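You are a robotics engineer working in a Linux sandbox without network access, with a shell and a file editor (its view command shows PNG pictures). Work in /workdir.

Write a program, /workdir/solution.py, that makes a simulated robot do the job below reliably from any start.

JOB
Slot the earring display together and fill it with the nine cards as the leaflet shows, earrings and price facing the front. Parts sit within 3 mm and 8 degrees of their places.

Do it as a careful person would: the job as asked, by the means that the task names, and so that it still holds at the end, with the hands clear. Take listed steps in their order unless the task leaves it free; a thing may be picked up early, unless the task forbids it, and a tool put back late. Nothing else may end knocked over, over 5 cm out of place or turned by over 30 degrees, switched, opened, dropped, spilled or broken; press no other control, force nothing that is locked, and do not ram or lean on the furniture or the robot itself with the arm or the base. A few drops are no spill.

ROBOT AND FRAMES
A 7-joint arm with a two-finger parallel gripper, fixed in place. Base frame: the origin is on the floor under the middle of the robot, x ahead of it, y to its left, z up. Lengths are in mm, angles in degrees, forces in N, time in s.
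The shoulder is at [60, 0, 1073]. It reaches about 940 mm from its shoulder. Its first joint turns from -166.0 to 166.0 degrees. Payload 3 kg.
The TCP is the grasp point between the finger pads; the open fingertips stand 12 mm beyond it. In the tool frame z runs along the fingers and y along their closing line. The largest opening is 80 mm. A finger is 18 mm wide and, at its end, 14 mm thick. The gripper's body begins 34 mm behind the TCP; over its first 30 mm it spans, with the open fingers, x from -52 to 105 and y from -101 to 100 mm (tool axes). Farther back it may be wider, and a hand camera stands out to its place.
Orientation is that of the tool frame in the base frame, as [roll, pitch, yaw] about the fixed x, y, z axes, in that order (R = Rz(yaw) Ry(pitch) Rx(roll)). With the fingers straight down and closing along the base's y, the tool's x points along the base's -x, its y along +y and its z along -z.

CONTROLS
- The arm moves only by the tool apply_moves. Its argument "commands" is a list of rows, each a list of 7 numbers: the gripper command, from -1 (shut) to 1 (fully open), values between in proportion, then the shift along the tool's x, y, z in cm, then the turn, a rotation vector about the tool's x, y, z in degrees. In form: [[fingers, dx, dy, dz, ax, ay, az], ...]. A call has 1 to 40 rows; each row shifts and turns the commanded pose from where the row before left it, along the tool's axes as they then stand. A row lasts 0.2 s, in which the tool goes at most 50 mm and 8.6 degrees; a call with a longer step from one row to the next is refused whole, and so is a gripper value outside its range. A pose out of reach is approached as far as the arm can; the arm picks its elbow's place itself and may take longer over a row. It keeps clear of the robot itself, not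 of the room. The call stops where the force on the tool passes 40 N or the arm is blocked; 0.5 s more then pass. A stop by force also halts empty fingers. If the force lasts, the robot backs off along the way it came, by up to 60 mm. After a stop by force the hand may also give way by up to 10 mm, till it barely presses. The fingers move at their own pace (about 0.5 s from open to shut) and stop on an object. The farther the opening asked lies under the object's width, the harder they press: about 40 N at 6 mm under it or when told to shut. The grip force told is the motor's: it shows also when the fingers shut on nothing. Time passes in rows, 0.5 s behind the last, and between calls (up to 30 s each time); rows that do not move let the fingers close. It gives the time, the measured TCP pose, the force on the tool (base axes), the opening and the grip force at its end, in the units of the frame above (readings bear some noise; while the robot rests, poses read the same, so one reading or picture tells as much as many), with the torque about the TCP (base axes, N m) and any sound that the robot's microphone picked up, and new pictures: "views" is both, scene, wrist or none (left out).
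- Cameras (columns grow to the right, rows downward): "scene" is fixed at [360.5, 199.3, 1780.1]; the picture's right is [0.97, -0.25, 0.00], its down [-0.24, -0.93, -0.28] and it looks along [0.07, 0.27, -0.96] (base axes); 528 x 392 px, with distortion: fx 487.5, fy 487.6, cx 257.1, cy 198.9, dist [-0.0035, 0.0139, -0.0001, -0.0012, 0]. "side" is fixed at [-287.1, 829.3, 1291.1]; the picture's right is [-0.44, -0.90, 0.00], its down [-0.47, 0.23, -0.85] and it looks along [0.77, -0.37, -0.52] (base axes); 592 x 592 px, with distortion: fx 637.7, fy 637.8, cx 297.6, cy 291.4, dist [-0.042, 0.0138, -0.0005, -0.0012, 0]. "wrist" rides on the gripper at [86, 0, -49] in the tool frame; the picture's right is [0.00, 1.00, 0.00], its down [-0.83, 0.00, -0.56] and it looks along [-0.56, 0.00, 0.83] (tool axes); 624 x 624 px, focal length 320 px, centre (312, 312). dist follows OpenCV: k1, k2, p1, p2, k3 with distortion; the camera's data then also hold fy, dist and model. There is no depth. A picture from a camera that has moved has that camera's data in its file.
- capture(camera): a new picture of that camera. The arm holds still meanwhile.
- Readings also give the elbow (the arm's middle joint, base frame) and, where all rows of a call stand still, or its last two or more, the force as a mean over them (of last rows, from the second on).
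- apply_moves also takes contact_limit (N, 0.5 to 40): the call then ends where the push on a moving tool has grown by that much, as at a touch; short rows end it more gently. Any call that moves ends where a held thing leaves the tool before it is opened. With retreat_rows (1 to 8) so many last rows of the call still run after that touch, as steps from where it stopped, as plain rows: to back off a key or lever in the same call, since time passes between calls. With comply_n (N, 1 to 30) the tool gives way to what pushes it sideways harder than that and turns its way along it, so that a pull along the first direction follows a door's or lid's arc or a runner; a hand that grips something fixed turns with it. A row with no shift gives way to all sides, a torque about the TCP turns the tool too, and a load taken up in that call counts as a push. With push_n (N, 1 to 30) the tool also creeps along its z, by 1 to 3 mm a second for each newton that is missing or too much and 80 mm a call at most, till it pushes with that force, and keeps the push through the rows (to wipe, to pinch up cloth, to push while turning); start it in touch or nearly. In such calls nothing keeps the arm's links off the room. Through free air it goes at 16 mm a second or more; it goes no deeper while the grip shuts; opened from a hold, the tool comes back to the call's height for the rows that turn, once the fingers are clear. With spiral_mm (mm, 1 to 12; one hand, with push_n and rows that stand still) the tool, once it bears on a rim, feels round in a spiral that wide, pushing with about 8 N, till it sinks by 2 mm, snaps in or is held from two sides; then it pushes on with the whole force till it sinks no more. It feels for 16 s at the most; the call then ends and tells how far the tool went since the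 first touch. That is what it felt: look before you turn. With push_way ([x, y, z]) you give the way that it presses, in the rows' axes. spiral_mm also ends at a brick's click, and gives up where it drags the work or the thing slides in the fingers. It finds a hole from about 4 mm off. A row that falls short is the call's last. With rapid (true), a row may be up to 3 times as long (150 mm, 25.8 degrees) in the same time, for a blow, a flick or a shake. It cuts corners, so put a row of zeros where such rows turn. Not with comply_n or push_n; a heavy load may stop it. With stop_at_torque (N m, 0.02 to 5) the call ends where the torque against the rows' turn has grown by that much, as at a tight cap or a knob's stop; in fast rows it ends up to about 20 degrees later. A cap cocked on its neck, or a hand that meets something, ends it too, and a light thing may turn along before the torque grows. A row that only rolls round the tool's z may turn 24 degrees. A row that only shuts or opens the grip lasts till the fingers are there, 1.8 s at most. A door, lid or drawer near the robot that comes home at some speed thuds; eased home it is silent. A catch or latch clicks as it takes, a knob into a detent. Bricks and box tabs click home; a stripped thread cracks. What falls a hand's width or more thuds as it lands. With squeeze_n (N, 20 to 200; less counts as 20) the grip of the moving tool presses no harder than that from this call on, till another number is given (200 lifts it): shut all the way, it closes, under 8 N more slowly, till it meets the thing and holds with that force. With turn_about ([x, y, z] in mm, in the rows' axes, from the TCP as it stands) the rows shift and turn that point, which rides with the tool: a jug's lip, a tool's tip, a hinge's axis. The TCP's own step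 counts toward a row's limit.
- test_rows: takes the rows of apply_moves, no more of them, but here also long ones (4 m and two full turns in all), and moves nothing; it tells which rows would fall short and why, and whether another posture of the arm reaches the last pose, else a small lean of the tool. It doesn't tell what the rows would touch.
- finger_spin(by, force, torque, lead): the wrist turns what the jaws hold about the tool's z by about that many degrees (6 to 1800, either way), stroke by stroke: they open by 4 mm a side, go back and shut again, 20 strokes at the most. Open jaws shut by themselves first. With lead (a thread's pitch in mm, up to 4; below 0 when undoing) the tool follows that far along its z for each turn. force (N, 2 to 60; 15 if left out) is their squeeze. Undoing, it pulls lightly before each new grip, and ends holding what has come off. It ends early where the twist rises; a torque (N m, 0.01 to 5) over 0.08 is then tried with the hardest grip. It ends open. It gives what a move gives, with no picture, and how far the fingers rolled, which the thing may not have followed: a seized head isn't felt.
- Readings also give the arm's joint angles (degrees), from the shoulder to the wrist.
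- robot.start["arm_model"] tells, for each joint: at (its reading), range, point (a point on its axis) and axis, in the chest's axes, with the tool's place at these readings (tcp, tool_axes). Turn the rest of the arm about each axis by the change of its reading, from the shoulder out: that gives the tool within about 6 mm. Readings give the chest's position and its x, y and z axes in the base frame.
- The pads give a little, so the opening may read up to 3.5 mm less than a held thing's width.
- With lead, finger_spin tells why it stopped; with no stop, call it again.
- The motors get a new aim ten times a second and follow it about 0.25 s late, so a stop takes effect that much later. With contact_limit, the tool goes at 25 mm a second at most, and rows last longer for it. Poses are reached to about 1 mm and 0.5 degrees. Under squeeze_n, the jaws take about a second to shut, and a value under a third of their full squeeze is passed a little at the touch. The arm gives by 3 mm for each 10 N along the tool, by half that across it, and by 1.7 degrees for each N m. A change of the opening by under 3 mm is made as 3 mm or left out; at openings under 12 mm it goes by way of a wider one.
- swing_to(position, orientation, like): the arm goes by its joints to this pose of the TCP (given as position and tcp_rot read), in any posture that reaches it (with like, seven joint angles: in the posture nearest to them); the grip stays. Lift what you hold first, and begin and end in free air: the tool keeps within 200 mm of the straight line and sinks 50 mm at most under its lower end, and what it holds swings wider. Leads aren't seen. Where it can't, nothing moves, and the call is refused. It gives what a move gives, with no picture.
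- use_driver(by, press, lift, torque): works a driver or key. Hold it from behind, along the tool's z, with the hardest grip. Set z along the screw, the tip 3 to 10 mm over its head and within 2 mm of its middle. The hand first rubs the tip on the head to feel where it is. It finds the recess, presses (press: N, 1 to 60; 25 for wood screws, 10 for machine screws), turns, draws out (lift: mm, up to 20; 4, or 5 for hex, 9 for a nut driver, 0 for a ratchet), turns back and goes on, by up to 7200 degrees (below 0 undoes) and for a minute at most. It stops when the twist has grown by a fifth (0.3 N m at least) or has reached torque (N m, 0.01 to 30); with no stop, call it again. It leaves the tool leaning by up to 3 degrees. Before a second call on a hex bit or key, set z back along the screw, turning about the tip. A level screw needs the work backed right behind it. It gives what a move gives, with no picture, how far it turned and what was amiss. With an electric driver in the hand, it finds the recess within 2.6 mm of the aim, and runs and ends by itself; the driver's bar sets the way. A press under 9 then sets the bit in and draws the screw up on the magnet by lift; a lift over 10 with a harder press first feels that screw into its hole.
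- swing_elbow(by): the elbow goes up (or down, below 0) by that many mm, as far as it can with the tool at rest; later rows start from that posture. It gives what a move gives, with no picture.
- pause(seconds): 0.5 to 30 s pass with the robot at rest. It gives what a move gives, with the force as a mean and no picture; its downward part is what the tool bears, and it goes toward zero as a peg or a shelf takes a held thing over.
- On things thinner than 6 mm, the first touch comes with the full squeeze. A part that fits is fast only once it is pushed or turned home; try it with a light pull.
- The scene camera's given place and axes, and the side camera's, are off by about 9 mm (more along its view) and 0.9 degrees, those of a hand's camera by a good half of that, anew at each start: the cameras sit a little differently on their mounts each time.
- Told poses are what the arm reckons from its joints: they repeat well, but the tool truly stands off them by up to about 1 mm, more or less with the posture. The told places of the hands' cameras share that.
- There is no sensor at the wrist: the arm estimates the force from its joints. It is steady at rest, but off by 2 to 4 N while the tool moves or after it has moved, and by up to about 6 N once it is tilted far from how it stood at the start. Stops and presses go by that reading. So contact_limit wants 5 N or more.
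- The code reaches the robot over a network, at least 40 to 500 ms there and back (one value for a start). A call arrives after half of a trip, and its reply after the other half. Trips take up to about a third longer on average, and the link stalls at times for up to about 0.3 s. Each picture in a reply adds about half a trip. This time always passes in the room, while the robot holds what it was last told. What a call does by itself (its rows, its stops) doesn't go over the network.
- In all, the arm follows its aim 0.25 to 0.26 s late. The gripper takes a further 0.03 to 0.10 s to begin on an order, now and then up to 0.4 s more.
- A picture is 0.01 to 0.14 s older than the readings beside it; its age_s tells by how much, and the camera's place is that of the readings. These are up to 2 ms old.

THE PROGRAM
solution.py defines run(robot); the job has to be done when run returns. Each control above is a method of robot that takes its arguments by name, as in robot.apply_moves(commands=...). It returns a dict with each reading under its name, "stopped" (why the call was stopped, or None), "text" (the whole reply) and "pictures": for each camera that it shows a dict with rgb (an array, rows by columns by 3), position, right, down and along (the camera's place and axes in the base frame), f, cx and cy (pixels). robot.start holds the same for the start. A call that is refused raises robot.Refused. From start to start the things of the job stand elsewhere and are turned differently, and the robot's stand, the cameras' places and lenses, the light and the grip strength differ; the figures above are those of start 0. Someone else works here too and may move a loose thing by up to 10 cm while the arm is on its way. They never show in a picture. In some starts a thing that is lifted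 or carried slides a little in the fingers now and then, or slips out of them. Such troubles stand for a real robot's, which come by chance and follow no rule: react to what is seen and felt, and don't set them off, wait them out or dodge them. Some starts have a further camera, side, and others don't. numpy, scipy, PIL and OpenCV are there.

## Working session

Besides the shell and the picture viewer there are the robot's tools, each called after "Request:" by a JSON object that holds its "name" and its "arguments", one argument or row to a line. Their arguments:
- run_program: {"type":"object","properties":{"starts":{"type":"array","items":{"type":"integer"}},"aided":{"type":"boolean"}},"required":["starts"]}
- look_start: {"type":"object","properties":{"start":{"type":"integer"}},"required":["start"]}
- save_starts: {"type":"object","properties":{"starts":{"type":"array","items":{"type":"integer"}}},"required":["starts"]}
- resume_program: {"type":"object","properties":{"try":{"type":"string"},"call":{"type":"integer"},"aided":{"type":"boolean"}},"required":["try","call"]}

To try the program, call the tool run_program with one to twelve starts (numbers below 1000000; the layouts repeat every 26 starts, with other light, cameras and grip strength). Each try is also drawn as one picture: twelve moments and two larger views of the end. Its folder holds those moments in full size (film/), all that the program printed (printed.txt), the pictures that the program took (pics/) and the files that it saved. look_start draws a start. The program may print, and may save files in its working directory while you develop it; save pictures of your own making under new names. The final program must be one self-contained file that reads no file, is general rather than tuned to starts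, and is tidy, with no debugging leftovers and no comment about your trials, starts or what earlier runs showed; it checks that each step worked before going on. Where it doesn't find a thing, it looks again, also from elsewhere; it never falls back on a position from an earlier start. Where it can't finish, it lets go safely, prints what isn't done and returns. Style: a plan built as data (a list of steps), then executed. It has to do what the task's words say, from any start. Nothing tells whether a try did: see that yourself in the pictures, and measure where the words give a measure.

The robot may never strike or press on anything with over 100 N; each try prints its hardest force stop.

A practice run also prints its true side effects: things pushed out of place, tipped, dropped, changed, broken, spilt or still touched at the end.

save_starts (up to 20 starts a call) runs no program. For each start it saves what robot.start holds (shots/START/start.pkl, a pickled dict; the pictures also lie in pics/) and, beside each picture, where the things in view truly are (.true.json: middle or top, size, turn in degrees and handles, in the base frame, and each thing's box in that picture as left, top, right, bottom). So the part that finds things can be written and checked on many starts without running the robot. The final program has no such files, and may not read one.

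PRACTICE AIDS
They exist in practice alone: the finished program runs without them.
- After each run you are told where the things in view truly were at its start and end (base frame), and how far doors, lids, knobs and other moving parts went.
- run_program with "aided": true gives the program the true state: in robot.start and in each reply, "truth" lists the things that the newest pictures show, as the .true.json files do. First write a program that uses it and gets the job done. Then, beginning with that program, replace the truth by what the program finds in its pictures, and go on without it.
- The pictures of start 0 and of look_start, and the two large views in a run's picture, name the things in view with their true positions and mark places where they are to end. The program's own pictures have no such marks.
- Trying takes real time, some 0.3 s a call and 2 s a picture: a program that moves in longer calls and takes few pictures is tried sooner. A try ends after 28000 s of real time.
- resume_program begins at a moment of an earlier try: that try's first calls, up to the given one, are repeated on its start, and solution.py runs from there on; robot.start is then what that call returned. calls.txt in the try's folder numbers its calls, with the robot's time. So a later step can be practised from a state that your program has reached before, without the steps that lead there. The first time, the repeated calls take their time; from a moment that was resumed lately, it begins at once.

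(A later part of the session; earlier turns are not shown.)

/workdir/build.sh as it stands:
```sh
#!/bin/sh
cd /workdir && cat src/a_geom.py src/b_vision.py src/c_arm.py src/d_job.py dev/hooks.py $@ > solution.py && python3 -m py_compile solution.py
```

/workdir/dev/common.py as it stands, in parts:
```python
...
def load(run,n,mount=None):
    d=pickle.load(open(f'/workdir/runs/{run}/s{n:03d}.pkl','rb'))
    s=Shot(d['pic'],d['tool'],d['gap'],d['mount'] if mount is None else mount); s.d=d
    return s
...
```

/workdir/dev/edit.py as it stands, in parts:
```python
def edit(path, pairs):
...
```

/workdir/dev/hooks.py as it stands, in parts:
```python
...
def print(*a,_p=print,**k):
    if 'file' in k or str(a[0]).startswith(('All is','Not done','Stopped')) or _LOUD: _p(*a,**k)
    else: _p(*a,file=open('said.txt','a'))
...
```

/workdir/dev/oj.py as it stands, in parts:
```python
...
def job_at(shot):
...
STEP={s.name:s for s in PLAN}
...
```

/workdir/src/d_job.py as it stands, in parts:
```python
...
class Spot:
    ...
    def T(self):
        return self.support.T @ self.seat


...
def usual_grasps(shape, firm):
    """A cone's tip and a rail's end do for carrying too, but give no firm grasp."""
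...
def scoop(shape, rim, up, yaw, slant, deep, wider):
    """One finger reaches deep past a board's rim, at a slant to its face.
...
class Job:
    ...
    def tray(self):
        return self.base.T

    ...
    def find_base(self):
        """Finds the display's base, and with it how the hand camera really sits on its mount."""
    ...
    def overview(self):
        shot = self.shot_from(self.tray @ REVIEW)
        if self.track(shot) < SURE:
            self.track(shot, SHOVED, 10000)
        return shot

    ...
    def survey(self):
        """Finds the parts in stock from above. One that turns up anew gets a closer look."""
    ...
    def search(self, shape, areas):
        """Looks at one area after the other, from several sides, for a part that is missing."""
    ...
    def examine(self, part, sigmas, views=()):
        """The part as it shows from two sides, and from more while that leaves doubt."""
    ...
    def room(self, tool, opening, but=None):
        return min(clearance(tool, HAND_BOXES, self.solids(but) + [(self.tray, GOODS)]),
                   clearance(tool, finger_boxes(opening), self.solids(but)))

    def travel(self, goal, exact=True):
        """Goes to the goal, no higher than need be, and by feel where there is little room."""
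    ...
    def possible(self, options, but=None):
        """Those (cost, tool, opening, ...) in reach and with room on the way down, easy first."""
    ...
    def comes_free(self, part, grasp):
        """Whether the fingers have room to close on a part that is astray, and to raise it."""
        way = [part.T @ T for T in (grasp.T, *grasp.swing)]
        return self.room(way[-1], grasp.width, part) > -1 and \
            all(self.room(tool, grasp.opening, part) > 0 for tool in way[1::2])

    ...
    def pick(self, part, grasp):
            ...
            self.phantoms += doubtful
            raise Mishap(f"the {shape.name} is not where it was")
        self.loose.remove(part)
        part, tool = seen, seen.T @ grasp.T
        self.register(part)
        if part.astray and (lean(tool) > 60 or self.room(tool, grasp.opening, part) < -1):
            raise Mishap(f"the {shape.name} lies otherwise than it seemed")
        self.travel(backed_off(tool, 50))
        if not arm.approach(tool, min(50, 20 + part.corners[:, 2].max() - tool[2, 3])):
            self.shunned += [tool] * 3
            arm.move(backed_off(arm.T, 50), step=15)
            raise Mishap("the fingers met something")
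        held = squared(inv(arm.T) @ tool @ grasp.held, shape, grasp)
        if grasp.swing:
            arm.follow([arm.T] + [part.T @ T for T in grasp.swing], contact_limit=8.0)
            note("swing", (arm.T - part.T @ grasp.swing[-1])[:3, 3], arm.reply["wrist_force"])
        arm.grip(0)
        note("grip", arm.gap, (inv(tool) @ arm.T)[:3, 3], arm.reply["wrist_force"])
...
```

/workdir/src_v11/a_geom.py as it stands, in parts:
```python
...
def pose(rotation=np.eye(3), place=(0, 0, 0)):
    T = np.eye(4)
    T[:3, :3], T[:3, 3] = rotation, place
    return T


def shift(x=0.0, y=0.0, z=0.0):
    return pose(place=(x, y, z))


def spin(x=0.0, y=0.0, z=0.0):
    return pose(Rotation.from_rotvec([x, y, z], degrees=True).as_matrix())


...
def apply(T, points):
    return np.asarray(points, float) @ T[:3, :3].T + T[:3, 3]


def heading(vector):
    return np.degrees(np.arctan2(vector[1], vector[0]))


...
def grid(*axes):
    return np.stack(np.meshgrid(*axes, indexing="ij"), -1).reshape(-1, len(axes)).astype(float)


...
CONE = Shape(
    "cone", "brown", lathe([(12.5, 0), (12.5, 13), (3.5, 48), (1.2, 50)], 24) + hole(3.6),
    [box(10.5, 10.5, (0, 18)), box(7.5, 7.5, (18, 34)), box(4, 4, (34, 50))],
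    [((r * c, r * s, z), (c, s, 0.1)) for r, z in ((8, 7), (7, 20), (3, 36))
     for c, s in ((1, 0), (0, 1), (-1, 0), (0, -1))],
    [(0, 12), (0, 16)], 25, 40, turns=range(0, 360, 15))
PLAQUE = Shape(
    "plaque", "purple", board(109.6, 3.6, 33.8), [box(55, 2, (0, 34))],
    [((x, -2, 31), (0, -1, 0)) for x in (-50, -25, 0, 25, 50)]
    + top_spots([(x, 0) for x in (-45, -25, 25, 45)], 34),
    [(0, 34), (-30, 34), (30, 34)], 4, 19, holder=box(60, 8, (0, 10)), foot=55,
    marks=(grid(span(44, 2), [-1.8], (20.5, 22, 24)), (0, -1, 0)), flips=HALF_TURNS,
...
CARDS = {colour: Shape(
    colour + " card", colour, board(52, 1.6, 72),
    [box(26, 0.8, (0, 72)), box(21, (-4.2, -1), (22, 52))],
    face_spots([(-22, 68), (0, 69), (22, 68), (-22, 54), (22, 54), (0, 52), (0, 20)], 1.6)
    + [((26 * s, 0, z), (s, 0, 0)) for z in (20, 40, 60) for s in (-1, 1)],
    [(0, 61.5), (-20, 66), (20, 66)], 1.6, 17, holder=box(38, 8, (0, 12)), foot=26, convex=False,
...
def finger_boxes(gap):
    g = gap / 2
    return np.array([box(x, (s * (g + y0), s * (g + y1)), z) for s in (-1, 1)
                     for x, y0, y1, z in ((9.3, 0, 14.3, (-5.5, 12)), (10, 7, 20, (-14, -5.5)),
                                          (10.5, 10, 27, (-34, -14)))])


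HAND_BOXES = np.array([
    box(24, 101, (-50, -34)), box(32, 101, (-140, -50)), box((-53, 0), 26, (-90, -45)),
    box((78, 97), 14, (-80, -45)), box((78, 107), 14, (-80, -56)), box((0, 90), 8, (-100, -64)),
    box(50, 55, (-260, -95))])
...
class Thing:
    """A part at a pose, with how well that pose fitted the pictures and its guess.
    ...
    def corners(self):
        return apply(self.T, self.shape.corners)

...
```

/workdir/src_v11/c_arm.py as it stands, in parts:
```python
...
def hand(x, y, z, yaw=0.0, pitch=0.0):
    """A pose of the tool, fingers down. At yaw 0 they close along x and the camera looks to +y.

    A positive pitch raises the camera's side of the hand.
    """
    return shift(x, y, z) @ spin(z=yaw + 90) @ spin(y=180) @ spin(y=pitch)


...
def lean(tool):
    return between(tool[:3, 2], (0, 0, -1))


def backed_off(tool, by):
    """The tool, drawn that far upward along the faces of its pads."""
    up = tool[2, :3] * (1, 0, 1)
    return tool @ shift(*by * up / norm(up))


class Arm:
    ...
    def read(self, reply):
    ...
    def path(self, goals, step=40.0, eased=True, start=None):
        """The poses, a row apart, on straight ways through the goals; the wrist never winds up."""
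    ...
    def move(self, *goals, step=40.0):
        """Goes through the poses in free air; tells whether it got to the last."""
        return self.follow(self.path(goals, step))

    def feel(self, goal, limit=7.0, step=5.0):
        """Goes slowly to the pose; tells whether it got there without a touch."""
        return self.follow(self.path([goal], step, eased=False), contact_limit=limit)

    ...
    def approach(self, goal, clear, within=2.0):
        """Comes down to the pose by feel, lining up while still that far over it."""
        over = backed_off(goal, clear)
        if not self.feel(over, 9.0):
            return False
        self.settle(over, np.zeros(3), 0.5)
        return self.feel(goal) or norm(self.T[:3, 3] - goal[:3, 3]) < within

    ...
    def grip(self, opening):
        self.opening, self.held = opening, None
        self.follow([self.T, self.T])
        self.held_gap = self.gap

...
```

```bash
cd /workdir && ./rc.sh '062_start63' | cut -c1-260 | head -90
```

```text
## 062_start63
pink front: !slipped  ? 
 [s85](163 -53 8)n(2 0 10)t(8 -6 -2) RACKED [c301]gap0.7 in4 h-1 OK
teal middle: !slipped  ? RACKED [c490]gap1.7 in3 h-2 OK
teal top: !no can be taken ? 
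 [s472](140 29 16)n(1 0 10)t(7 -7 -1) [c1386]push(155 78 29)>(152 72) 
 [s476](140 29 16)n(1 0 10)t(7 -7 -1) ? 
 [s483](140 29 16)n(1 0 10)t(7 -7 -1) [c1419]push(159 74 27)>(156 66) 
 [s487](140 28 16)n(2 0 10)t(7 -7 -1) [c1436]push(152 81 25)>(150 71) !arm did not get there (o ? 
 [s505](140 28 16)n(2 0 10)t(7 -7 -1) [c1480]push(155 78 27)>(152 71) !arm did not get there (o ? 
 [s527](140 28 16)n(2 0 10)t(7 -7 -1) [c1533]push(152 81 27)>(150 71) 
 [s531](140 26 16)n(2 0 10)t(7 -7 -1) [c1549]push(154 76 25)>(151 70) !arm did not get there (o ? 
 [s549](140 26 16)n(2 0 10)t(7 -7 -1) !no can be taken
black top: !slipped  ? 
 [s612](231 48 15)n(0 0 10)t(0 -10 0) [c1734]push(269 48 24)>(188 47) 
 [s617](152 51 17)n(1 1 10)t(0 -10 1)q0.77 ? 
 [s624](152 51 17)n(1 1 10)t(0 -10 1)q0.83 [c1768]push(191 74 24)>(170 62) 
 [s628](139 49 17)n(2 1 10)t(0 -10 1) ? 
 [s635](140 48 18)n(2 1 10)t(0 -10 1)q0.83 G(10 76)l39o77s46r5 [c1821]gap4.3 !missed  ? 
 [s656](179 45 15)n(0 0 10)t(-1 -10 0) [c1862]push(218 49 26)>(171 50) 
 [s661](144 47 19)n(3 0 9)t(-1 -10 0) ? 
 [s668](144 47 19)n(3 0 10)t(-1 -10 0) G(10 78)l38o78s55r9 !met something ? 
 [s693](145 46 18)n(3 0 10)t(0 -10 0) G(-3 75)l38o80s55r8 !met something ? 
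 [s718](153 44 18)n(1 0 10)t(0 -10 0) [c2018]push(191 67 24)>(170 54) 
 [s722](140 37 19)n(3 0 10)t(0 -10 0) [c2043]push(178 93 27)>(172 86) 
 [s726](140 37 19)n(3 0 10)t(0 -10 0) ? 
 [s734](140 37 19)n(3 0 10)t(0 -10 0) G(3 77)l38o80s55r8 !met something ? 
 [s755](148 35 19)n(2 0 10)t(0 -10 0) [c2128]push(187 57 24)>(170 47) 
 [s759](139 29 19)n(3 0 10)t(0 -10 0) G(3 77)l39o80s55r8 [c2156]gap0.3 in11 in4 h3 CHECK14.6/15/0.93 !does not sit in its plac CHECK14.9/15/0.93 G(0 68)l10o17s0r0 [c2234]gap1.7 in8 in4 h-0 OK
teal top: !no can be taken ? 
 [s1110](133 17 16)n(4 0 9)t(9 -4 -3) !no can be taken
```

```bash
cd /workdir && cat dev/slips.py | head -40; python3 - <<'EOF'
import glob,re,os
for d in sorted(glob.glob('/workdir/runs/0*_start*')):
    p=d+'/log.txt'
    if not os.path.exists(p): continue
    L=open(p).read().split('\n')
    for i,l in enumerate(L):
        if 'MISHAP' in l and 'card slipped' in l and not any('DROP' in x for x in L[max(0,i-3):i]):
            prev=[x for x in L[max(0,i-8):i] if 'grip' in x or 'in hand' in x or ' in (' in x or 'grasp' in x]
            nxt=next((x for x in L[i:i+60] if '] lies' in x),'')
            st=[x for x in L[:i] if '] ==' in x][-1]
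            print(d[14:],st.split('== ')[1][:24],'|',' '.join(x.split('] ')[1].split(' (')[0][:8] for x in prev),'|',nxt.split('lies')[-1][:70])
EOF
```

```text
import glob,re,pickle,sys,numpy as np
for f in sorted(glob.glob(f'/workdir/runs/{sys.argv[1] if len(sys.argv)>1 else "*"}/replies.txt')):
    L=open(f).read().split('\n'); d=f[:-12]
    def g(l,k): return eval(re.search(k+r': (\[[^\]]*\]|[-\d.]+)',l).group(1))
    for i,l in enumerate(L):
        if re.search('left the|leaves|slipp',l):
            j=i
            while g(L[j-1],'finger_gap')<=g(L[i-1],'finger_gap')+3 : j-=1
            tray=pickle.load(open(d+'/s010.pkl','rb'))['state']['tray']; B=np.linalg.inv(tray)
            P=lambda l:np.round((B@np.r_[g(l,'position'),1])[:3])
            print(d[14:],'gap',g(L[j],'finger_gap'),'grip at',P(L[j]),'slip at',P(l),'dt %.1f'%(g(l,'t')-g(L[j],'t')),'calls',i-j,'prev dt %.1f'%(g(L[i-1],'t')-g(L[j],'t')))
print(l[-300:])
017_start29 black card of the middle | grasp grip 0.8 in hand    reply | 
018_start30 black card of the middle | grasp grip 0.8 | 
058_start60 black card of the middle | grasp grip 0.7 in hand |  (344.9 27.2 14.6) (0.0 -0.1 1.0) (-0.1 -1.0 -0.1) 0.98
058_start66 teal card of the front r | grasp grip 0.9 in hand |  (157.4 15.3 25.5) (0.1 0.5 -0.8) (0.9 0.3 0.3) 0.95
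062_start68 pink card of the front r | grasp grip 0.8 in hand |  (198.1 -42.4 12.4) (-0.2 -0.1 1.0) (0.0 -1.0 -0.1) 0.88
062_start73 black card of the front  | grasp grip 0.7 in hand |  (355.9 -117.9 154.6) (0.2 1.0 -0.2) (1.0 -0.1 0.0) 0.06
```

```bash
cd /workdir && python3 dev/slips.py '*' 2>&1 | grep -v "^062_start6[3-7]\|^062_start7[16]" | cut -c1-150 | awk '$3<2.5' | tail -30;  python3 dev/slips.py '*' 2>&1 | awk '$3>=2.5' | cut -c1-150 | tail -32
```

```text
013_start17 gap 0.7 grip at [350.  36.  72.] slip at [350.  35.  97.] dt 1.4 calls 1 prev dt 0.0
017_start29 gap 0.8 grip at [350.  86.  71.] slip at [135.  41. 231.] dt 5.8 calls 2 prev dt 1.6
    tray=pickle.load(open(d+'/s010.pkl','rb'))['state']['tray']; B=np.linalg.inv(tray)
                     ~~~~^^^^^^^^^^^^^^^^^^^^
013_start2 gap 21.8 grip at [-271.  -45.   16.] slip at [-271.  -45.   41.] dt 1.5 calls 1 prev dt 0.0
013_start2 gap 23.8 grip at [283. -94.  17.] slip at [216. -89.  72.] dt 2.8 calls 2 prev dt 1.4
013_start2 gap 23.8 grip at [259. -92.  18.] slip at [-91. -65.  74.] dt 4.6 calls 2 prev dt 1.5
017_start48 gap 5.9 grip at [-245.   95.   74.] slip at [-246.   95.  124.] dt 11.3 calls 6 prev dt 9.7
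019_start35 gap 24.1 grip at [ 276. -128.   18.] slip at [-102.  -65.   72.] dt 7.5 calls 2 prev dt 1.8
019_start48 gap 5.9 grip at [-246.   95.   74.] slip at [-68.  69. 193.] dt 5.3 calls 2 prev dt 1.5
020_start31 gap 21.6 grip at [-271.   -1.   15.] slip at [-271.   -0.   44.] dt 1.7 calls 1 prev dt 0.0
Traceback (most recent call last):
  File "/workdir/dev/slips.py", line 9, in <module>
FileNotFoundError: [Errno 2] No such file or directory: '/workdir/runs/024_start0/s010.pkl'
```

```bash
cd /workdir && ./rc.sh '058_start60' black | cut -c1-200 | head -20; ./rc.sh '062_start64' teal | cut -c1-300; grep -n "" runs/062_start64/log.txt | sed -n '/== teal card of the top/,/== black card of the top/p' | cut -c1-150 | grep -v "track\|look"
```

```text
## 058_start60
black middle: !slipped  RACKED [c683]gap0.7 in4 h-0 OK
black top: !no can be taken !no can be taken
## 062_start64
teal middle: !slipped  ? 
 [s143](146 1 24)n(3 5 8)t(-10 1 2) G(29 12)l35o14s22r0 [c515]gap0.4 stop(-259 -59 25) ? 
 [s155](-239 -94 4)n(0 0 10)t(0 -10 0) RACKED [c550]gap1.6 in3 h-1 OK
teal top: !does not sit in its plac OK
308:[s199 c697] == teal card of the top row
309:[s199 c697] slide (-246.6 -46.2 12.5) (-241.2 -78.8 12.5) (-0.0 0.0 -2.5)
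310:[s199 c703] slid (0.3 -0.3 0.0) (1.6 2.1 -0.3)
313:[s203 c713] lies (-235.4 -123.3 4.3) (0.0 -0.0 1.0) (0.0 -1.0 -0.0) 0.99
314:[s203 c713] grasp (-3.0 8.4 65.8) (-0.0 -0.8 -0.6) 35.35 22.96 55.00 2.65 1.00 (-3.0 0.0 77.6)
316:[s206 c725] swing (-1.3 0.6 0.2) (2.1 -0.1 -2.0)
317:[s206 c726] grip 0.40 (-1.2 -56.0 -26.6) (1.5 0.6 -1.8)
318:[s207 c728] in hand (-0.0 -0.6 0.1) (-0.0 0.0 0.0) 0.89 0.89
319:[s208 c730] in hand (0.0 -0.8 -0.0) (-0.1 -0.0 0.1) 0.89 0.89
321:[s208 c730] support (-0.2 -0.1 0.2) (-0.0 -0.0 0.1) 1.00
322:[s208 c735] in (0.0 6.3) (0.8 7.8 10.3)
323:[s208 c744] in (0.0 0.0) (-0.7 -0.2 4.6)
324:[s208 c747] home 0 1.79 (1.6 0.7 -0.7)
327:[s212 c756] check 71.97 175.56 0.99
328:[s212 c756] MISHAP the teal card does not sit in its place
330:[s215 c763] tight 0.00 4.76
332:[s216 c766] tight 4.99 5.00
334:[s217 c770] tight 5.99 0.00
336:[s218 c773] found black card (45.6 -12.4 14.0) 0.75
338:[s221 c779] check 1.33 4.55 1.00
339:[s221 c779] == black card of the top row
```

```bash
cd /workdir && cat > /tmp/c.py <<'EOF'
exec(open('/workdir/dev/oj.py').read())
np.set_printoptions(precision=1,suppress=True)
j=job_at(load('061_start60',35)); j.loose=[]; st=STEP['black card of the top row']; j.placed.pop(st.name,None); sh=st.shape
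def card(x,y,z,n,t):
    t=np.array(t,float); t/=norm(t); n=np.array(n,float); n-=t*(n@t); n/=norm(n)
    return Thing(sh,j.tray@pose(np.c_[np.cross(n,t),n,t],(x,y,z))@shift(z=-36),astray=True)
rims=[shift(x,0,z)@spin(y=o) for x,z,o in sh.rims]
if __name__=='__main__':
  for c in [(199,8,15,(0,1,10),(0,-10,.7)),(302,-8,15.3,(0,0,10),(0,-10,0)),(320,9,15,(0,1,10),(-2,-10,.7)),(200,58,15,(0,1,10),(0,-10,.7)),(275,58,15,(0,1,10),(0,-10,.7)),(293,43,15.3,(0,0,10),(0,-10,0)),(345,27,14.7,(0,-1,10),(-1,-10,-.7)),(222,26,15,(0,-1,10),(7,-8,-.7))]:
    p=card(*c); j.loose=[p]; res=[]
    for rim,up,yaw,deep,op in product(rims,(-1,1),(90,270),(3.5,4.7,6),(50,65,80)):
        if (p.T@rim)[2,1]*up<0: continue
        for s in range(36,66,2):
            g=scoop(sh,rim,up,yaw,s,deep,0); g=scoop(sh,rim,up,yaw,s,deep,op-g.opening); tool=p.T@g.T
            if j.room(tool,g.opening,p)>0 and j.comes_free(p,g):
                rise=heading((p.T@g.rim)[2,1:3]); res.append((round(s+rise),s,op,deep,rim[0,3],rim[2,3],round(lean(tool)))); break
    res.sort(); print(c[:3],[tuple(map(float,r)) for r in res[:1]],'o65',[tuple(map(float,r)) for r in res if r[2]==65][:1],'o50',[tuple(map(float,r)) for r in res if r[2]==50][:1],flush=True)
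EOF
time python3 /tmp/c.py
```

```text
(199, 8, 15) [(44.0, 40.0, 80.0, 3.5, -19.0, 72.0, 46.0)] o65 [(48.0, 44.0, 65.0, 3.5, -19.0, 72.0, 42.0)] o50 [(52.0, 48.0, 50.0, 3.5, -19.0, 72.0, 38.0)]
(302, -8, 15.3) [(46.0, 46.0, 80.0, 3.5, 26.0, 12.0, 44.0)] o65 [(52.0, 52.0, 65.0, 3.5, 26.0, 12.0, 38.0)] o50 [(58.0, 58.0, 50.0, 3.5, 26.0, 12.0, 32.0)]
(320, 9, 15) [(44.0, 40.0, 80.0, 3.5, -19.0, 72.0, 46.0)] o65 [(48.0, 44.0, 65.0, 3.5, -19.0, 72.0, 42.0)] o50 [(52.0, 48.0, 50.0, 3.5, -19.0, 72.0, 38.0)]
(200, 58, 15) [(48.0, 44.0, 65.0, 3.5, -19.0, 72.0, 42.0)] o65 [(48.0, 44.0, 65.0, 3.5, -19.0, 72.0, 42.0)] o50 [(52.0, 48.0, 50.0, 3.5, -19.0, 72.0, 38.0)]
(275, 58, 15) [(52.0, 48.0, 80.0, 3.5, -19.0, 72.0, 38.0)] o65 [(54.0, 50.0, 65.0, 3.5, -19.0, 72.0, 36.0)] o50 [(58.0, 54.0, 50.0, 3.5, -19.0, 72.0, 32.0)]
(293, 43, 15.3) [(52.0, 52.0, 50.0, 3.5, 26.0, 12.0, 38.0)] o65 [(52.0, 52.0, 65.0, 3.5, 26.0, 12.0, 38.0)] o50 [(52.0, 52.0, 50.0, 3.5, 26.0, 12.0, 38.0)]
(345, 27, 14.7) [(48.0, 44.0, 50.0, 3.5, -19.0, 0.0, 42.0)] o65 [(48.0, 44.0, 65.0, 3.5, -19.0, 0.0, 42.0)] o50 [(48.0, 44.0, 50.0, 3.5, -19.0, 0.0, 42.0)]
(222, 26, 15) [(48.0, 44.0, 80.0, 3.5, 19.0, 0.0, 42.0)] o65 [(52.0, 48.0, 65.0, 3.5, 19.0, 0.0, 38.0)] o50 [(54.0, 50.0, 50.0, 3.5, 26.0, 4.0, 36.0)]
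real	0m54.836s
user	0m52.978s
sys	0m0.299s
```

```bash
cd /workdir && cat > dev/x_rack.py <<'EOF'

_LOUD=True
def say(*a): print(*map(_fmt,a))
def blind_pick(job,part):
    arm=job.arm; g=min((o for o in job.possible([(g.cost,part.T@g.T,g.opening,g) for g in usual_grasps(part.shape,False)],part)),key=lambda o:o[0])[3]
    tool=part.T@g.T; arm.opening=g.opening; job.travel(backed_off(tool,40)); arm.feel(tool); arm.grip(0); job.loose.remove(part)
    arm.held=Thing(part.shape,inv(g.T)); job.grasp=g; arm.move(shift(z=30)@tool,step=15)
def dump(job,k):
    arm=job.arm; job.travel(job.tray@shift(-200-15*k,-105,110)@pose(job.tray[:3,:3].T@arm.T[:3,:3]),exact=False); arm.grip(40)
def lay(job,x,y,z=12.3,turn=0):
    arm=job.arm; T=job.tray@shift(x,y,z)@spin(z=turn)@spin(x=22); tool=T@inv(arm.held.T); sh=arm.held.shape
    job.travel(shift(z=20)@tool); arm.feel(shift(z=-2)@tool,step=3.0); arm.grip(40); arm.move(shift(z=50)@arm.T,step=15)
    return Thing(sh,job.tray@shift(x,y,13)@spin(z=turn)@spin(x=87),astray=True)
def seek(job,guess):
    job.loose=[t for t in job.loose if not t.astray]
    seen=job.examine(guess,(5,7,2,4,3,8))
    if seen.quality<.88:
        n=len(job.loose); job.search(guess.shape,[apply(inv(job.tray),guess.middle)[:2]])
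        if len(job.loose)==n: return None
        seen=job.loose.pop()
    B=inv(job.tray); say('  at',apply(B,seen.middle),(B@seen.T)[:3,1],(B@seen.T)[:3,2],seen.quality); job.loose.append(seen); return seen
def best_scoop(job,p,op,least,deeps):
    sh=p.shape; res=[]
    for (x,z,o),up,yaw,deep in product(sh.rims,(-1,1),(90,270),deeps):
        rim=shift(x,0,z)@spin(y=o)
        if (p.T@rim)[2,1]*up<0 or z!=72 or abs(x)>10: continue
        for s in range(30,66,2):
            g=scoop(sh,rim,up,yaw,s,deep,0); g=scoop(sh,rim,up,yaw,s,deep,op-g.opening); tool=p.T@g.T; rise=heading((p.T@g.rim)[2,1:3])
            if s+rise>=least and any(job.possible([(0,tool,g.opening)],p)) and job.comes_free(p,g): res.append((s+rise-deep/4+abs(x)/20,s+rise,deep,g)); break
    return min(res,key=lambda r:r[0],default=None)
def try_scoop(job,p,op,least,deeps):
    r=best_scoop(job,p,op,least,deeps)
    if not r: say('  none',op); return None
    job.examine=lambda part,*a:part
    try: job.pick(p,r[3]); ok='HELD'
    except Mishap as e: ok='FAILED '+str(e)
    del job.examine; job.shunned=[]
    say('  scoop abs',float(r[1]),'deep',float(r[2]),'open',op,ok,job.arm.gap); return ok=='HELD'
def run(robot):
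    job=Job(robot); job.find_base(); job.survey(); arm=job.arm; B=inv(job.tray)
    colour=['pink','teal','black'][int(job.tray[0,3]+job.tray[1,3]+.5)%1*0+_COL(job)]; say(colour)
    cards=sorted([t for t in job.loose if t.shape in CARDS.values()],key=lambda t:apply(B,t.middle)[1])
    mine=[t for t in cards if t.shape is CARDS[colour]][-1]
    for k,t in enumerate([t for t in job.loose if t.shape in (CONE,PLAQUE)]+[t for t in cards if t is not mine]): blind_pick(job,t); dump(job,k)
    blind_pick(job,mine)
    for x,y,op,least,deeps in _TRIALS:
        say('lay',x,y); p=seek(job,lay(job,x,y))
        for k in range(4):
            if p is None: return
            r=try_scoop(job,p,op if k==0 else 80,least if k==0 else 0,deeps if k==0 else (3.5,4.7,6))
            if r: break
            if r is None and k:
                a=job.tray@hand(*(apply(B,p.middle)*(1,1,0)+(0,50,25)),0); d=-job.tray[:3,1]*(11+max(8,(apply(B,p.middle)[1]-8)%50))
                arm.grip(0); job.travel(shift(z=30)@a); ok=arm.approach(a,15) and arm.feel(shift(*d)@a,9.0,step=4.0); say('  pushed',ok,d@job.tray[:3,1]); arm.move(shift(z=30)@arm.T); arm.grip(17); job.overview(); B=inv(job.tray)
                p=replace(p,T=shift(*d*.7)@p.T)
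            if r is not None or k: p=seek(job,p)
        else: return
EOF
cat > /tmp/cfg.py <<'EOF'
_COL=lambda job:{0:0,1:1,2:2}[int(np.argmin([norm(job.tray[:2,3]-c) for c in ((554,455),(447,490),(447,348))]))]
_TRIALS=[(240,41,80,0,(4.7,6)),(200,41,65,0,(4.7,6)),(340,41,80,0,(3.5,)),(200,91,65,0,(4.7,6)),(280,41,50,0,(4.7,6)),(275,91,80,0,(4.7,6)),(340,91,80,0,(4.7,6)),(240,50,80,0,(4.7,6)),(240,41,80,52,(6,8)),(280,99,80,0,(4.7,6))]
EOF
./build.sh dev/x_rack.py /tmp/cfg.py
```

```text
(no output)
```

Request:
{"name": "run_program", "arguments": {
  "starts": [12,2,10]
}}

```text
start 12: the program crashed; ended at 233 s after 68 calls; force stops 0; side effects: ed card00 on the floor; ed card01 on the floor; ed card02 on the floor; ed cone0 on the floor; picture: runs/063_start12/film.png
truly, at the start (base frame, mm): stepped side middle [394.0, 685.0, 805.0], turned -135.0 degrees; stepped side middle [426.0, 716.0, 805.0], turned -135.0 degrees; slotted rail middle [298.0, 583.0, 769.0], turned -44.0 degrees; pink display card middle [688.0, 308.0, 795.0], turned -45.0 degrees; teal display card middle [742.0, 254.0, 795.0], turned -45.0 degrees; black display card middle [795.0, 201.0, 795.0], turned -45.0 degrees; slotted rail middle [329.0, 615.0, 769.0], turned -46.0 degrees; teal display card middle [777.0, 290.0, 795.0], turned -45.0 degrees; black display card middle [831.0, 236.0, 795.0], turned -45.0 degrees; pink display card middle [724.0, 343.0, 795.0], turned -45.0 degrees; slotted rail middle [361.0, 647.0, 769.0], turned -45.0 degrees; black display card middle [866.0, 271.0, 795.0], turned -45.0 degrees; pink display card middle [759.0, 378.0, 795.0], turned -45.0 degrees; teal display card middle [813.0, 325.0, 795.0], turned -45.0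 degrees; price plaque middle [709.0, 221.0, 776.0], turned -45.0 degrees; ring cone middle [658.0, 225.0, 784.0], turned -126.0 degrees
truly, at the end (base frame, mm): stepped side middle [394.0, 685.0, 805.0], turned -135.0 degrees; stepped side middle [426.0, 716.0, 805.0], turned -135.0 degrees; slotted rail middle [298.0, 583.0, 769.0], turned -44.0 degrees; pink display card middle [289.0, 150.0, 3.0], turned -34.0 degrees; teal display card middle [95.0, 395.0, 3.0], turned -116.0 degrees; black display card middle [78.0, 457.0, 3.0], turned -42.0 degrees; slotted rail middle [329.0, 615.0, 769.0], turned -46.0 degrees; teal display card middle [284.0, 620.0, 786.0], turned -56.0 degrees; black display card middle [830.0, 236.0, 795.0], turned -45.0 degrees; pink display card middle [261.0, 613.0, 782.0], turned -47.0 degrees; slotted rail middle [361.0, 647.0, 769.0], turned -45.0 degrees; black display card middle [866.0, 271.0, 795.0], turned -45.0 degrees; pink display card middle [759.0, 378.0, 795.0], turned -45.0 degrees; teal display card middle [812.0, 324.0, 795.0], turned -45.0 degrees; price plaque middle [323.0, 508.0, 761.0], turned -45.0 degrees; ring cone middle [-197.0, 405.0, 9.0], turned 173.0 degrees
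pink
Traceback (most recent call last):
  File "solution.py", line 2075, in run
    for k,t in enumerate([t for t in job.loose if t.shape in (CONE,PLAQUE)]+[t for t in cards if t is not mine]): blind_pick(job,t); dump(job,k)
                                                                                                                  ~~~~~~~~~~^^^^^^^
  File "solution.py", line 2037, in blind_pick
    tool=part.T@g.T; arm.opening=g.opening; job.travel(backed_off(tool,40)); arm.feel(tool); arm.grip(0); job.loose.remove(part)
                                            ~~~~~~~~~~^^^^^^^^^^^^^^^^^^^^^
  File "solution.py", line 1503, in travel
    raise Mishap(f"the arm did not get there ({arm.stopped or 'out of reach'})")
<run_path>.Mishap: the arm did not get there (out of reach)

start 2: the program ran to its end; ended at 401 s after 140 calls; force stops 0; side effects: ed card00 on the floor; ed card01 on the floor; ed card02 on the floor; ed card10 on the floor; ed card11 on the floor; ed card12 on the floor; picture: runs/063_start2/film.png
truly, at the start (base frame, mm): stepped side middle [289.0, 720.0, 805.0], turned -135.0 degrees; stepped side middle [320.0, 752.0, 805.0], turned -135.0 degrees; slotted rail middle [192.0, 619.0, 769.0], turned -44.0 degrees; pink display card middle [582.0, 343.0, 795.0], turned -45.0 degrees; teal display card middle [636.0, 289.0, 795.0], turned -45.0 degrees; black display card middle [689.0, 236.0, 795.0], turned -45.0 degrees; slotted rail middle [223.0, 651.0, 769.0], turned -46.0 degrees; teal display card middle [671.0, 325.0, 795.0], turned -45.0 degrees; black display card middle [725.0, 271.0, 795.0], turned -45.0 degrees; pink display card middle [618.0, 378.0, 795.0], turned -45.0 degrees; slotted rail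 middle [255.0, 682.0, 769.0], turned -45.0 degrees; black display card middle [760.0, 307.0, 795.0], turned -45.0 degrees; pink display card middle [653.0, 414.0, 795.0], turned -45.0 degrees; teal display card middle [707.0, 360.0, 795.0], turned -45.0 degrees; price plaque middle [603.0, 257.0, 776.0], turned -45.0 degrees; ring cone middle [582.0, 224.0, 784.0], turned -156.0 degrees
truly, at the end (base frame, mm): stepped side middle [289.0, 720.0, 805.0], turned -135.0 degrees; stepped side middle [320.0, 752.0, 805.0], turned -135.0 degrees; slotted rail middle [192.0, 619.0, 769.0], turned -44.0 degrees; pink display card middle [153.0, 542.0, 3.0], turned -37.0 degrees; teal display card middle [78.0, 525.0, 3.0], turned 152.0 degrees; black display card middle [-18.0, 424.0, 3.0], turned 9.0 degrees; slotted rail middle [224.0, 651.0, 769.0], turned -46.0 degrees; teal display card middle [-6.0, 846.0, 3.0], turned -135.0 degrees; black display card middle [-346.0, 433.0, 3.0], turned -178.0 degrees; pink display card middle [89.0, 662.0, 3.0], turned 116.0 degrees; slotted rail middle [255.0, 682.0, 769.0], turned -45.0 degrees; black display card middle [-22.0, 511.0, 3.0], turned -57.0 degrees; pink display card middle [-275.0, 380.0, 3.0], turned -16.0 degrees; teal display card middle [627.0, 330.0, 772.0], turned -45.0 degrees; price plaque middle [234.0, 557.0, 775.0], turned -44.0 degrees; ring cone middle [280.0, 510.0, 9.0], turned -172.0 degrees
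teal
lay 240 41
  at (240.1 12.1 14.4) (0.0 0.1 1.0) (-0.0 -1.0 0.1) 0.98
  scoop abs 45.91 deep 4.70 open 80 FAILED the fingers met something 79.80
  at (239.9 12.3 14.1) (0.0 0.1 1.0) (0.0 -1.0 0.1) 0.97
  scoop abs 43.93 deep 3.50 open 80 FAILED the fingers met something 79.80
  at (239.9 12.3 14.2) (0.0 0.1 1.0) (-0.0 -1.0 0.1) 0.98
  scoop abs 44.13 deep 3.50 open 80 FAILED the fingers met something 79.80
  at (239.9 12.6 14.4) (0.0 0.1 1.0) (0.0 -1.0 0.1) 0.98
  scoop abs 44.11 deep 4.70 open 80 FAILED the fingers met something 79.80
  at (240.1 12.8 14.3) (-0.0 0.1 1.0) (-0.0 -1.0 0.1) 0.98

start 10: the program ran to its end; ended at 388 s after 143 calls; force stops 0; side effects: ed card00 on the floor; ed card01 on the floor; ed card02 on the floor; ed card10 on the floor; ed card11 on the floor; ed card12 on the floor; picture: runs/063_start10/film.png
truly, at the start (base frame, mm): stepped side middle [288.0, 578.0, 805.0], turned -135.0 degrees; stepped side middle [320.0, 610.0, 805.0], turned -135.0 degrees; slotted rail middle [192.0, 477.0, 769.0], turned -44.0 degrees; pink display card middle [582.0, 202.0, 795.0], turned -45.0 degrees; teal display card middle [636.0, 148.0, 795.0], turned -45.0 degrees; black display card middle [689.0, 95.0, 795.0], turned -45.0 degrees; slotted rail middle [223.0, 509.0, 769.0], turned -46.0 degrees; teal display card middle [671.0, 183.0, 795.0], turned -45.0 degrees; black display card middle [725.0, 130.0, 795.0], turned -45.0 degrees; pink display card middle [618.0, 237.0, 795.0], turned -45.0 degrees; slotted rail middle [255.0, 541.0, 769.0], turned -45.0 degrees; black display card middle [760.0, 165.0, 795.0], turned -45.0 degrees; pink display card middle [653.0, 272.0, 795.0], turned -45.0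 degrees; teal display card middle [707.0, 219.0, 795.0], turned -45.0 degrees; price plaque middle [603.0, 115.0, 776.0], turned -45.0 degrees; ring cone middle [817.0, 88.0, 763.0], turned -129.0 degrees
truly, at the end (base frame, mm): stepped side middle [288.0, 579.0, 805.0], turned -135.0 degrees; stepped side middle [320.0, 610.0, 805.0], turned -135.0 degrees; slotted rail middle [192.0, 477.0, 769.0], turned -44.0 degrees; pink display card middle [311.0, 440.0, 3.0], turned 109.0 degrees; teal display card middle [90.0, 337.0, 3.0], turned -27.0 degrees; black display card middle [95.0, 229.0, 25.0], turned -124.0 degrees; slotted rail middle [223.0, 509.0, 769.0], turned -46.0 degrees; teal display card middle [-13.0, 413.0, 3.0], turned 1.0 degrees; black display card middle [244.0, 301.0, 3.0], turned -86.0 degrees; pink display card middle [-304.0, 53.0, 3.0], turned -175.0 degrees; slotted rail middle [255.0, 541.0, 769.0], turned -45.0 degrees; black display card middle [624.0, 188.0, 772.0], turned -43.0 degrees; pink display card middle [-40.0, 327.0, 3.0], turned 154.0 degrees; teal display card middle [12.0, 549.0, 3.0], turned 53.0 degrees; price plaque middle [219.0, 403.0, 761.0], turned -45.0 degrees; ring cone middle [817.0, 88.0, 763.0], turned -129.0 degrees
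black
lay 240 41
  at (239.5 8.2 14.7) (-0.0 0.1 1.0) (0.0 -1.0 0.1) 0.96
  scoop abs 45.08 deep 6.00 open 80 FAILED the fingers met something 80.10
  at (239.5 8.2 14.5) (-0.0 0.1 1.0) (0.0 -1.0 0.1) 0.94
  scoop abs 43.21 deep 3.50 open 80 FAILED the fingers met something 80.10
  at (239.4 9.1 14.7) (-0.0 0.1 1.0) (0.0 -1.0 0.1) 0.96
  scoop abs 43.02 deep 3.50 open 80 FAILED the fingers met something 80.10
  at (239.1 10.5 14.7) (-0.0 0.1 1.0) (0.0 -1.0 0.1) 0.95
  scoop abs 42.75 deep 3.50 open 80 FAILED the fingers met something 80.10
  at (238.8 10.4 14.5) (-0.0 0.1 1.0) (0.0 -1.0 0.1) 0.96
```

```bash
cd /workdir; cat > /tmp/d.py <<'EOF'
exec(open('/workdir/dev/oj.py').read())
import re,sys
np.set_printoptions(precision=1,suppress=True)
for run in sys.argv[1:]:
    j=job_at(load(run,12)); B=inv(j.tray)
    L=open(f'/workdir/runs/{run}/replies.txt').read().split('\n')
    def g(l,k): return np.array(eval(re.search(k+r': (\[[^\]]*\]|[-\d.]+)',l).group(1)))
    for i,l in enumerate(L):
        if l and g(l,'finger_gap')>70 and 'as much as was asked' in l:
            T=pose(Rotation.from_euler('xyz',g(l,'tcp_rot'),degrees=True).as_matrix(),g(l,'position')); TB=B@T
            F,M=g(l,'wrist_force'),g(l,'ft_torque')
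            low=[apply(TB,grid(*b.T))[:,2].min() for b in (*HAND_BOXES[:2],*finger_boxes(80))]
            print(l[:4],TB[:3,3],'lean %.0f'%lean(T),'F',B[:3,:3]@F,'M',B[:3,:3]@M*1000,'low',np.array(low),l.split('|')[-1][:90])
EOF
python3 /tmp/d.py 063_start2 063_start10; grep grasp runs/063_start2/log.txt | cut -c1-150
```

```text
c101 [237.5   1.2  46.1] lean 44 F [-1.   2.7 -0.3] M [-381.8    1.7 -210. ] low [ 0.6 12.1 65.2 82.7 90.9 -0.2  8.5  9.7]  stopped in row 13: the force on the tool changed by as much as was asked; the commanded p
c112 [237.2  -0.9  47.2] lean 46 F [-1.4  1.4  1.7] M [-254.1  100.1 -280. ] low [-1.9  9.1 67.6 84.8 92.9 -0.2  7.8  8.7]  stopped in row 13: the force on the tool changed by as much as was asked; the commanded p
c123 [237.   -0.3  47.1] lean 46 F [-0.1  2.3 -0.1] M [-316.8  319.6 -100. ] low [-1.7  9.4 67.5 84.7 92.8 -0.2  7.9  8.8]  stopped in row 13: the force on the tool changed by as much as was asked; the commanded p
c133 [236.    0.3  47.5] lean 46 F [0.  3.8 0.1] M [-366.8  199.6 -280. ] low [-1.5  9.6 67.9 85.1 93.1  0.1  8.2  9.1]  stopped in row 13: the force on the tool changed by as much as was asked; the commanded p
c99  [237.   -3.5  47. ] lean 45 F [-0.1 -0.2  1.2] M [-347.  -246.7 -200. ] low [-0.1 11.2 66.6 84.  92.1  0.2  8.6  9.7]  stopped in row 12: the force on the tool changed by as much as was asked; the commanded p
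c111 [237.   -3.6  48. ] lean 47 F [-0.4  0.4  2.6] M [-318.5 -162.  -120. ] low [-2.3  8.6 68.7 85.8 93.8  0.2  8.1  8.8]  stopped in row 13: the force on the tool changed by as much as was asked; the commanded p
c123 [236.3  -1.7  48.1] lean 47 F [-0.9  0.6  2.2] M [-389.3 -161.8 -130. ] low [-2.3  8.6 69.  86.1 94.1  0.3  8.1  8.8]  stopped in row 13: the force on the tool changed by as much as was asked; the commanded p
c134 [236.6  -3.8  48. ] lean 47 F [-0.9 -0.7  1.5] M [-276.3 -232.8  -70. ] low [-2.6  8.2 68.9 86.  94.   0.1  7.9  8.6]  stopped in row 13: the force on the tool changed by as much as was asked; the commanded p
[s11 c99] grasp (-3.0 33.0 51.4) (-0.0 -0.7 -0.7) 44.09 80.00 42.00 5.00 1.00 (-3.0 0.0 77.2)
[s14 c110] grasp (-3.0 34.5 53.5) (-0.0 -0.6 -0.8) 46.07 80.00 40.00 5.00 1.00 (-3.0 0.0 78.3)
[s17 c121] grasp (-3.0 34.5 53.5) (-0.0 -0.6 -0.8) 45.87 80.00 40.00 5.00 1.00 (-3.0 0.0 78.3)
[s20 c131] grasp (-3.0 33.7 52.6) (-0.0 -0.6 -0.8) 45.89 80.00 40.00 5.00 1.00 (-3.0 0.0 77.2)
```

```bash
cd /workdir && python3 - <<'EOF'
exec(open('dev/edit.py').read())
edit('src/d_job.py',[
("""        if not arm.approach(tool, min(50, 20 + part.corners[:, 2].max() - tool[2, 3])):
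""","""        if not arm.approach(tool, np.clip(20 + part.corners[:, 2].max() - tool[2, 3], 15, 50)):
"""),
])
EOF
grep -n "def let_go" -A4 src/d_job.py; ./build.sh dev/x_rack.py /tmp/cfg.py
```

```text
928:    def let_go(self, part):
929-        arm = self.arm
930-        arm.grip(self.grasp.release)
931-        arm.move(backed_off(arm.T, 22 + part.corners[:, 2].max() - arm.T[2, 3]), step=15)
932-
```

Request:
{"name": "run_program", "arguments": {
  "starts": [2,10]
}}

```text
start 2: the program ran to its end; ended at 419 s after 161 calls; force stops 0; side effects: ed card00 on the floor; ed card01 on the floor; ed card02 on the floor; ed card10 on the floor; ed card11 on the floor; ed card12 on the floor; picture: runs/064_start2/film.png
truly, at the start (base frame, mm): stepped side middle [289.0, 720.0, 805.0], turned -135.0 degrees; stepped side middle [320.0, 752.0, 805.0], turned -135.0 degrees; slotted rail middle [192.0, 619.0, 769.0], turned -44.0 degrees; pink display card middle [582.0, 343.0, 795.0], turned -45.0 degrees; teal display card middle [636.0, 289.0, 795.0], turned -45.0 degrees; black display card middle [689.0, 236.0, 795.0], turned -45.0 degrees; slotted rail middle [223.0, 651.0, 769.0], turned -46.0 degrees; teal display card middle [671.0, 325.0, 795.0], turned -45.0 degrees; black display card middle [725.0, 271.0, 795.0], turned -45.0 degrees; pink display card middle [618.0, 378.0, 795.0], turned -45.0 degrees; slotted rail middle [255.0, 682.0, 769.0], turned -45.0 degrees; black display card middle [760.0, 307.0, 795.0], turned -45.0 degrees; pink display card middle [653.0, 414.0, 795.0], turned -45.0 degrees; teal display card middle [707.0, 360.0, 795.0], turned -45.0 degrees; price plaque middle [603.0, 257.0, 776.0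], turned -45.0 degrees; ring cone middle [582.0, 224.0, 784.0], turned -156.0 degrees
truly, at the end (base frame, mm): stepped side middle [288.0, 720.0, 805.0], turned -135.0 degrees; stepped side middle [320.0, 752.0, 805.0], turned -135.0 degrees; slotted rail middle [196.0, 622.0, 769.0], turned -42.0 degrees; pink display card middle [38.0, 406.0, 3.0], turned -26.0 degrees; teal display card middle [-85.0, 348.0, 3.0], turned 29.0 degrees; black display card middle [103.0, 458.0, 4.0], turned -67.0 degrees; slotted rail middle [224.0, 651.0, 769.0], turned -46.0 degrees; teal display card middle [80.0, 369.0, 6.0], turned 8.0 degrees; black display card middle [-143.0, 453.0, 3.0], turned -109.0 degrees; pink display card middle [67.0, 522.0, 3.0], turned 147.0 degrees; slotted rail middle [255.0, 682.0, 769.0], turned -45.0 degrees; black display card middle [-16.0, 498.0, 3.0], turned -51.0 degrees; pink display card middle [69.0, 460.0, 6.0], turned 68.0 degrees; teal display card middle [633.0, 337.0, 769.0], turned -44.0 degrees; price plaque middle [236.0, 559.0, 772.0], turned -42.0 degrees; ring cone middle [42.0, 309.0, 25.0], turned 126.0 degrees
teal
lay 240 41
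  at (239.9 11.8 14.6) (0.0 0.1 1.0) (0.0 -1.0 0.1) 0.99
  scoop abs 44.29 deep 4.70 open 80 FAILED the fingers missed the teal card 80.00
  at (240.1 34.2 14.9) (-0.0 -0.1 1.0) (0.0 -1.0 -0.1) 0.91
  none 80
  pushed True -37.19
  at (239.9 19.1 11.7) (-0.0 -0.0 1.0) (0.0 -1.0 -0.0) 0.97
  scoop abs 61.33 deep 3.50 open 80 FAILED the fingers missed the teal card 80.00
  at (240.1 22.0 11.5) (0.0 -0.0 1.0) (0.0 -1.0 -0.0) 0.91
  none 80
  pushed True -24.96
  at (240.0 22.4 11.4) (0.0 0.0 1.0) (0.0 -1.0 0.0) 0.99

start 10: the program ran to its end; ended at 405 s after 165 calls; force stops 0; side effects: ed card00 on the floor; ed card01 on the floor; ed card02 on the floor; ed card10 on the floor; ed card11 on the floor; ed card12 on the floor; picture: runs/064_start10/film.png
truly, at the start (base frame, mm): stepped side middle [288.0, 578.0, 805.0], turned -135.0 degrees; stepped side middle [320.0, 610.0, 805.0], turned -135.0 degrees; slotted rail middle [192.0, 477.0, 769.0], turned -44.0 degrees; pink display card middle [582.0, 202.0, 795.0], turned -45.0 degrees; teal display card middle [636.0, 148.0, 795.0], turned -45.0 degrees; black display card middle [689.0, 95.0, 795.0], turned -45.0 degrees; slotted rail middle [223.0, 509.0, 769.0], turned -46.0 degrees; teal display card middle [671.0, 183.0, 795.0], turned -45.0 degrees; black display card middle [725.0, 130.0, 795.0], turned -45.0 degrees; pink display card middle [618.0, 237.0, 795.0], turned -45.0 degrees; slotted rail middle [255.0, 541.0, 769.0], turned -45.0 degrees; black display card middle [760.0, 165.0, 795.0], turned -45.0 degrees; pink display card middle [653.0, 272.0, 795.0], turned -45.0 degrees; teal display card middle [707.0, 219.0, 795.0], turned -45.0 degrees; price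 plaque middle [603.0, 115.0, 776.0], turned -45.0 degrees; ring cone middle [817.0, 88.0, 763.0], turned -129.0 degrees
truly, at the end (base frame, mm): stepped side middle [288.0, 579.0, 805.0], turned -135.0 degrees; stepped side middle [320.0, 610.0, 805.0], turned -135.0 degrees; slotted rail middle [192.0, 477.0, 769.0], turned -44.0 degrees; pink display card middle [9.0, 339.0, 3.0], turned -33.0 degrees; teal display card middle [268.0, 440.0, 3.0], turned 61.0 degrees; black display card middle [83.0, 383.0, 5.0], turned -99.0 degrees; slotted rail middle [223.0, 509.0, 769.0], turned -46.0 degrees; teal display card middle [16.0, 445.0, 3.0], turned -170.0 degrees; black display card middle [103.0, 471.0, 3.0], turned -103.0 degrees; pink display card middle [8.0, 393.0, 9.0], turned -45.0 degrees; slotted rail middle [255.0, 541.0, 769.0], turned -45.0 degrees; black display card middle [632.0, 194.0, 769.0], turned -44.0 degrees; pink display card middle [-27.0, 421.0, 3.0], turned 86.0 degrees; teal display card middle [-12.0, 334.0, 8.0], turned 32.0 degrees; price plaque middle [-367.0, 512.0, 2.0], turned -147.0 degrees; ring cone middle [817.0, 88.0, 763.0], turned -129.0 degrees
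black
lay 240 41
  at (242.0 11.6 14.2) (-0.0 0.1 1.0) (0.0 -1.0 0.1) 0.96
  scoop abs 44.50 deep 4.70 open 80 FAILED the fingers missed the black card 80.10
  at (240.3 34.3 14.5) (-0.0 -0.1 1.0) (0.0 -1.0 -0.1) 0.97
  none 80
  pushed True -37.29
  at (241.1 17.4 11.4) (-0.0 0.0 1.0) (-0.0 -1.0 0.0) 0.91
  scoop abs 62.01 deep 3.50 open 80 FAILED the fingers missed the black card 80.10
  at (240.9 21.8 11.1) (-0.0 -0.0 1.0) (0.0 -1.0 -0.0) 0.96
  none 80
  pushed True -24.76
  at (240.5 20.0 11.2) (-0.0 -0.0 1.0) (0.0 -1.0 -0.0) 0.96
```

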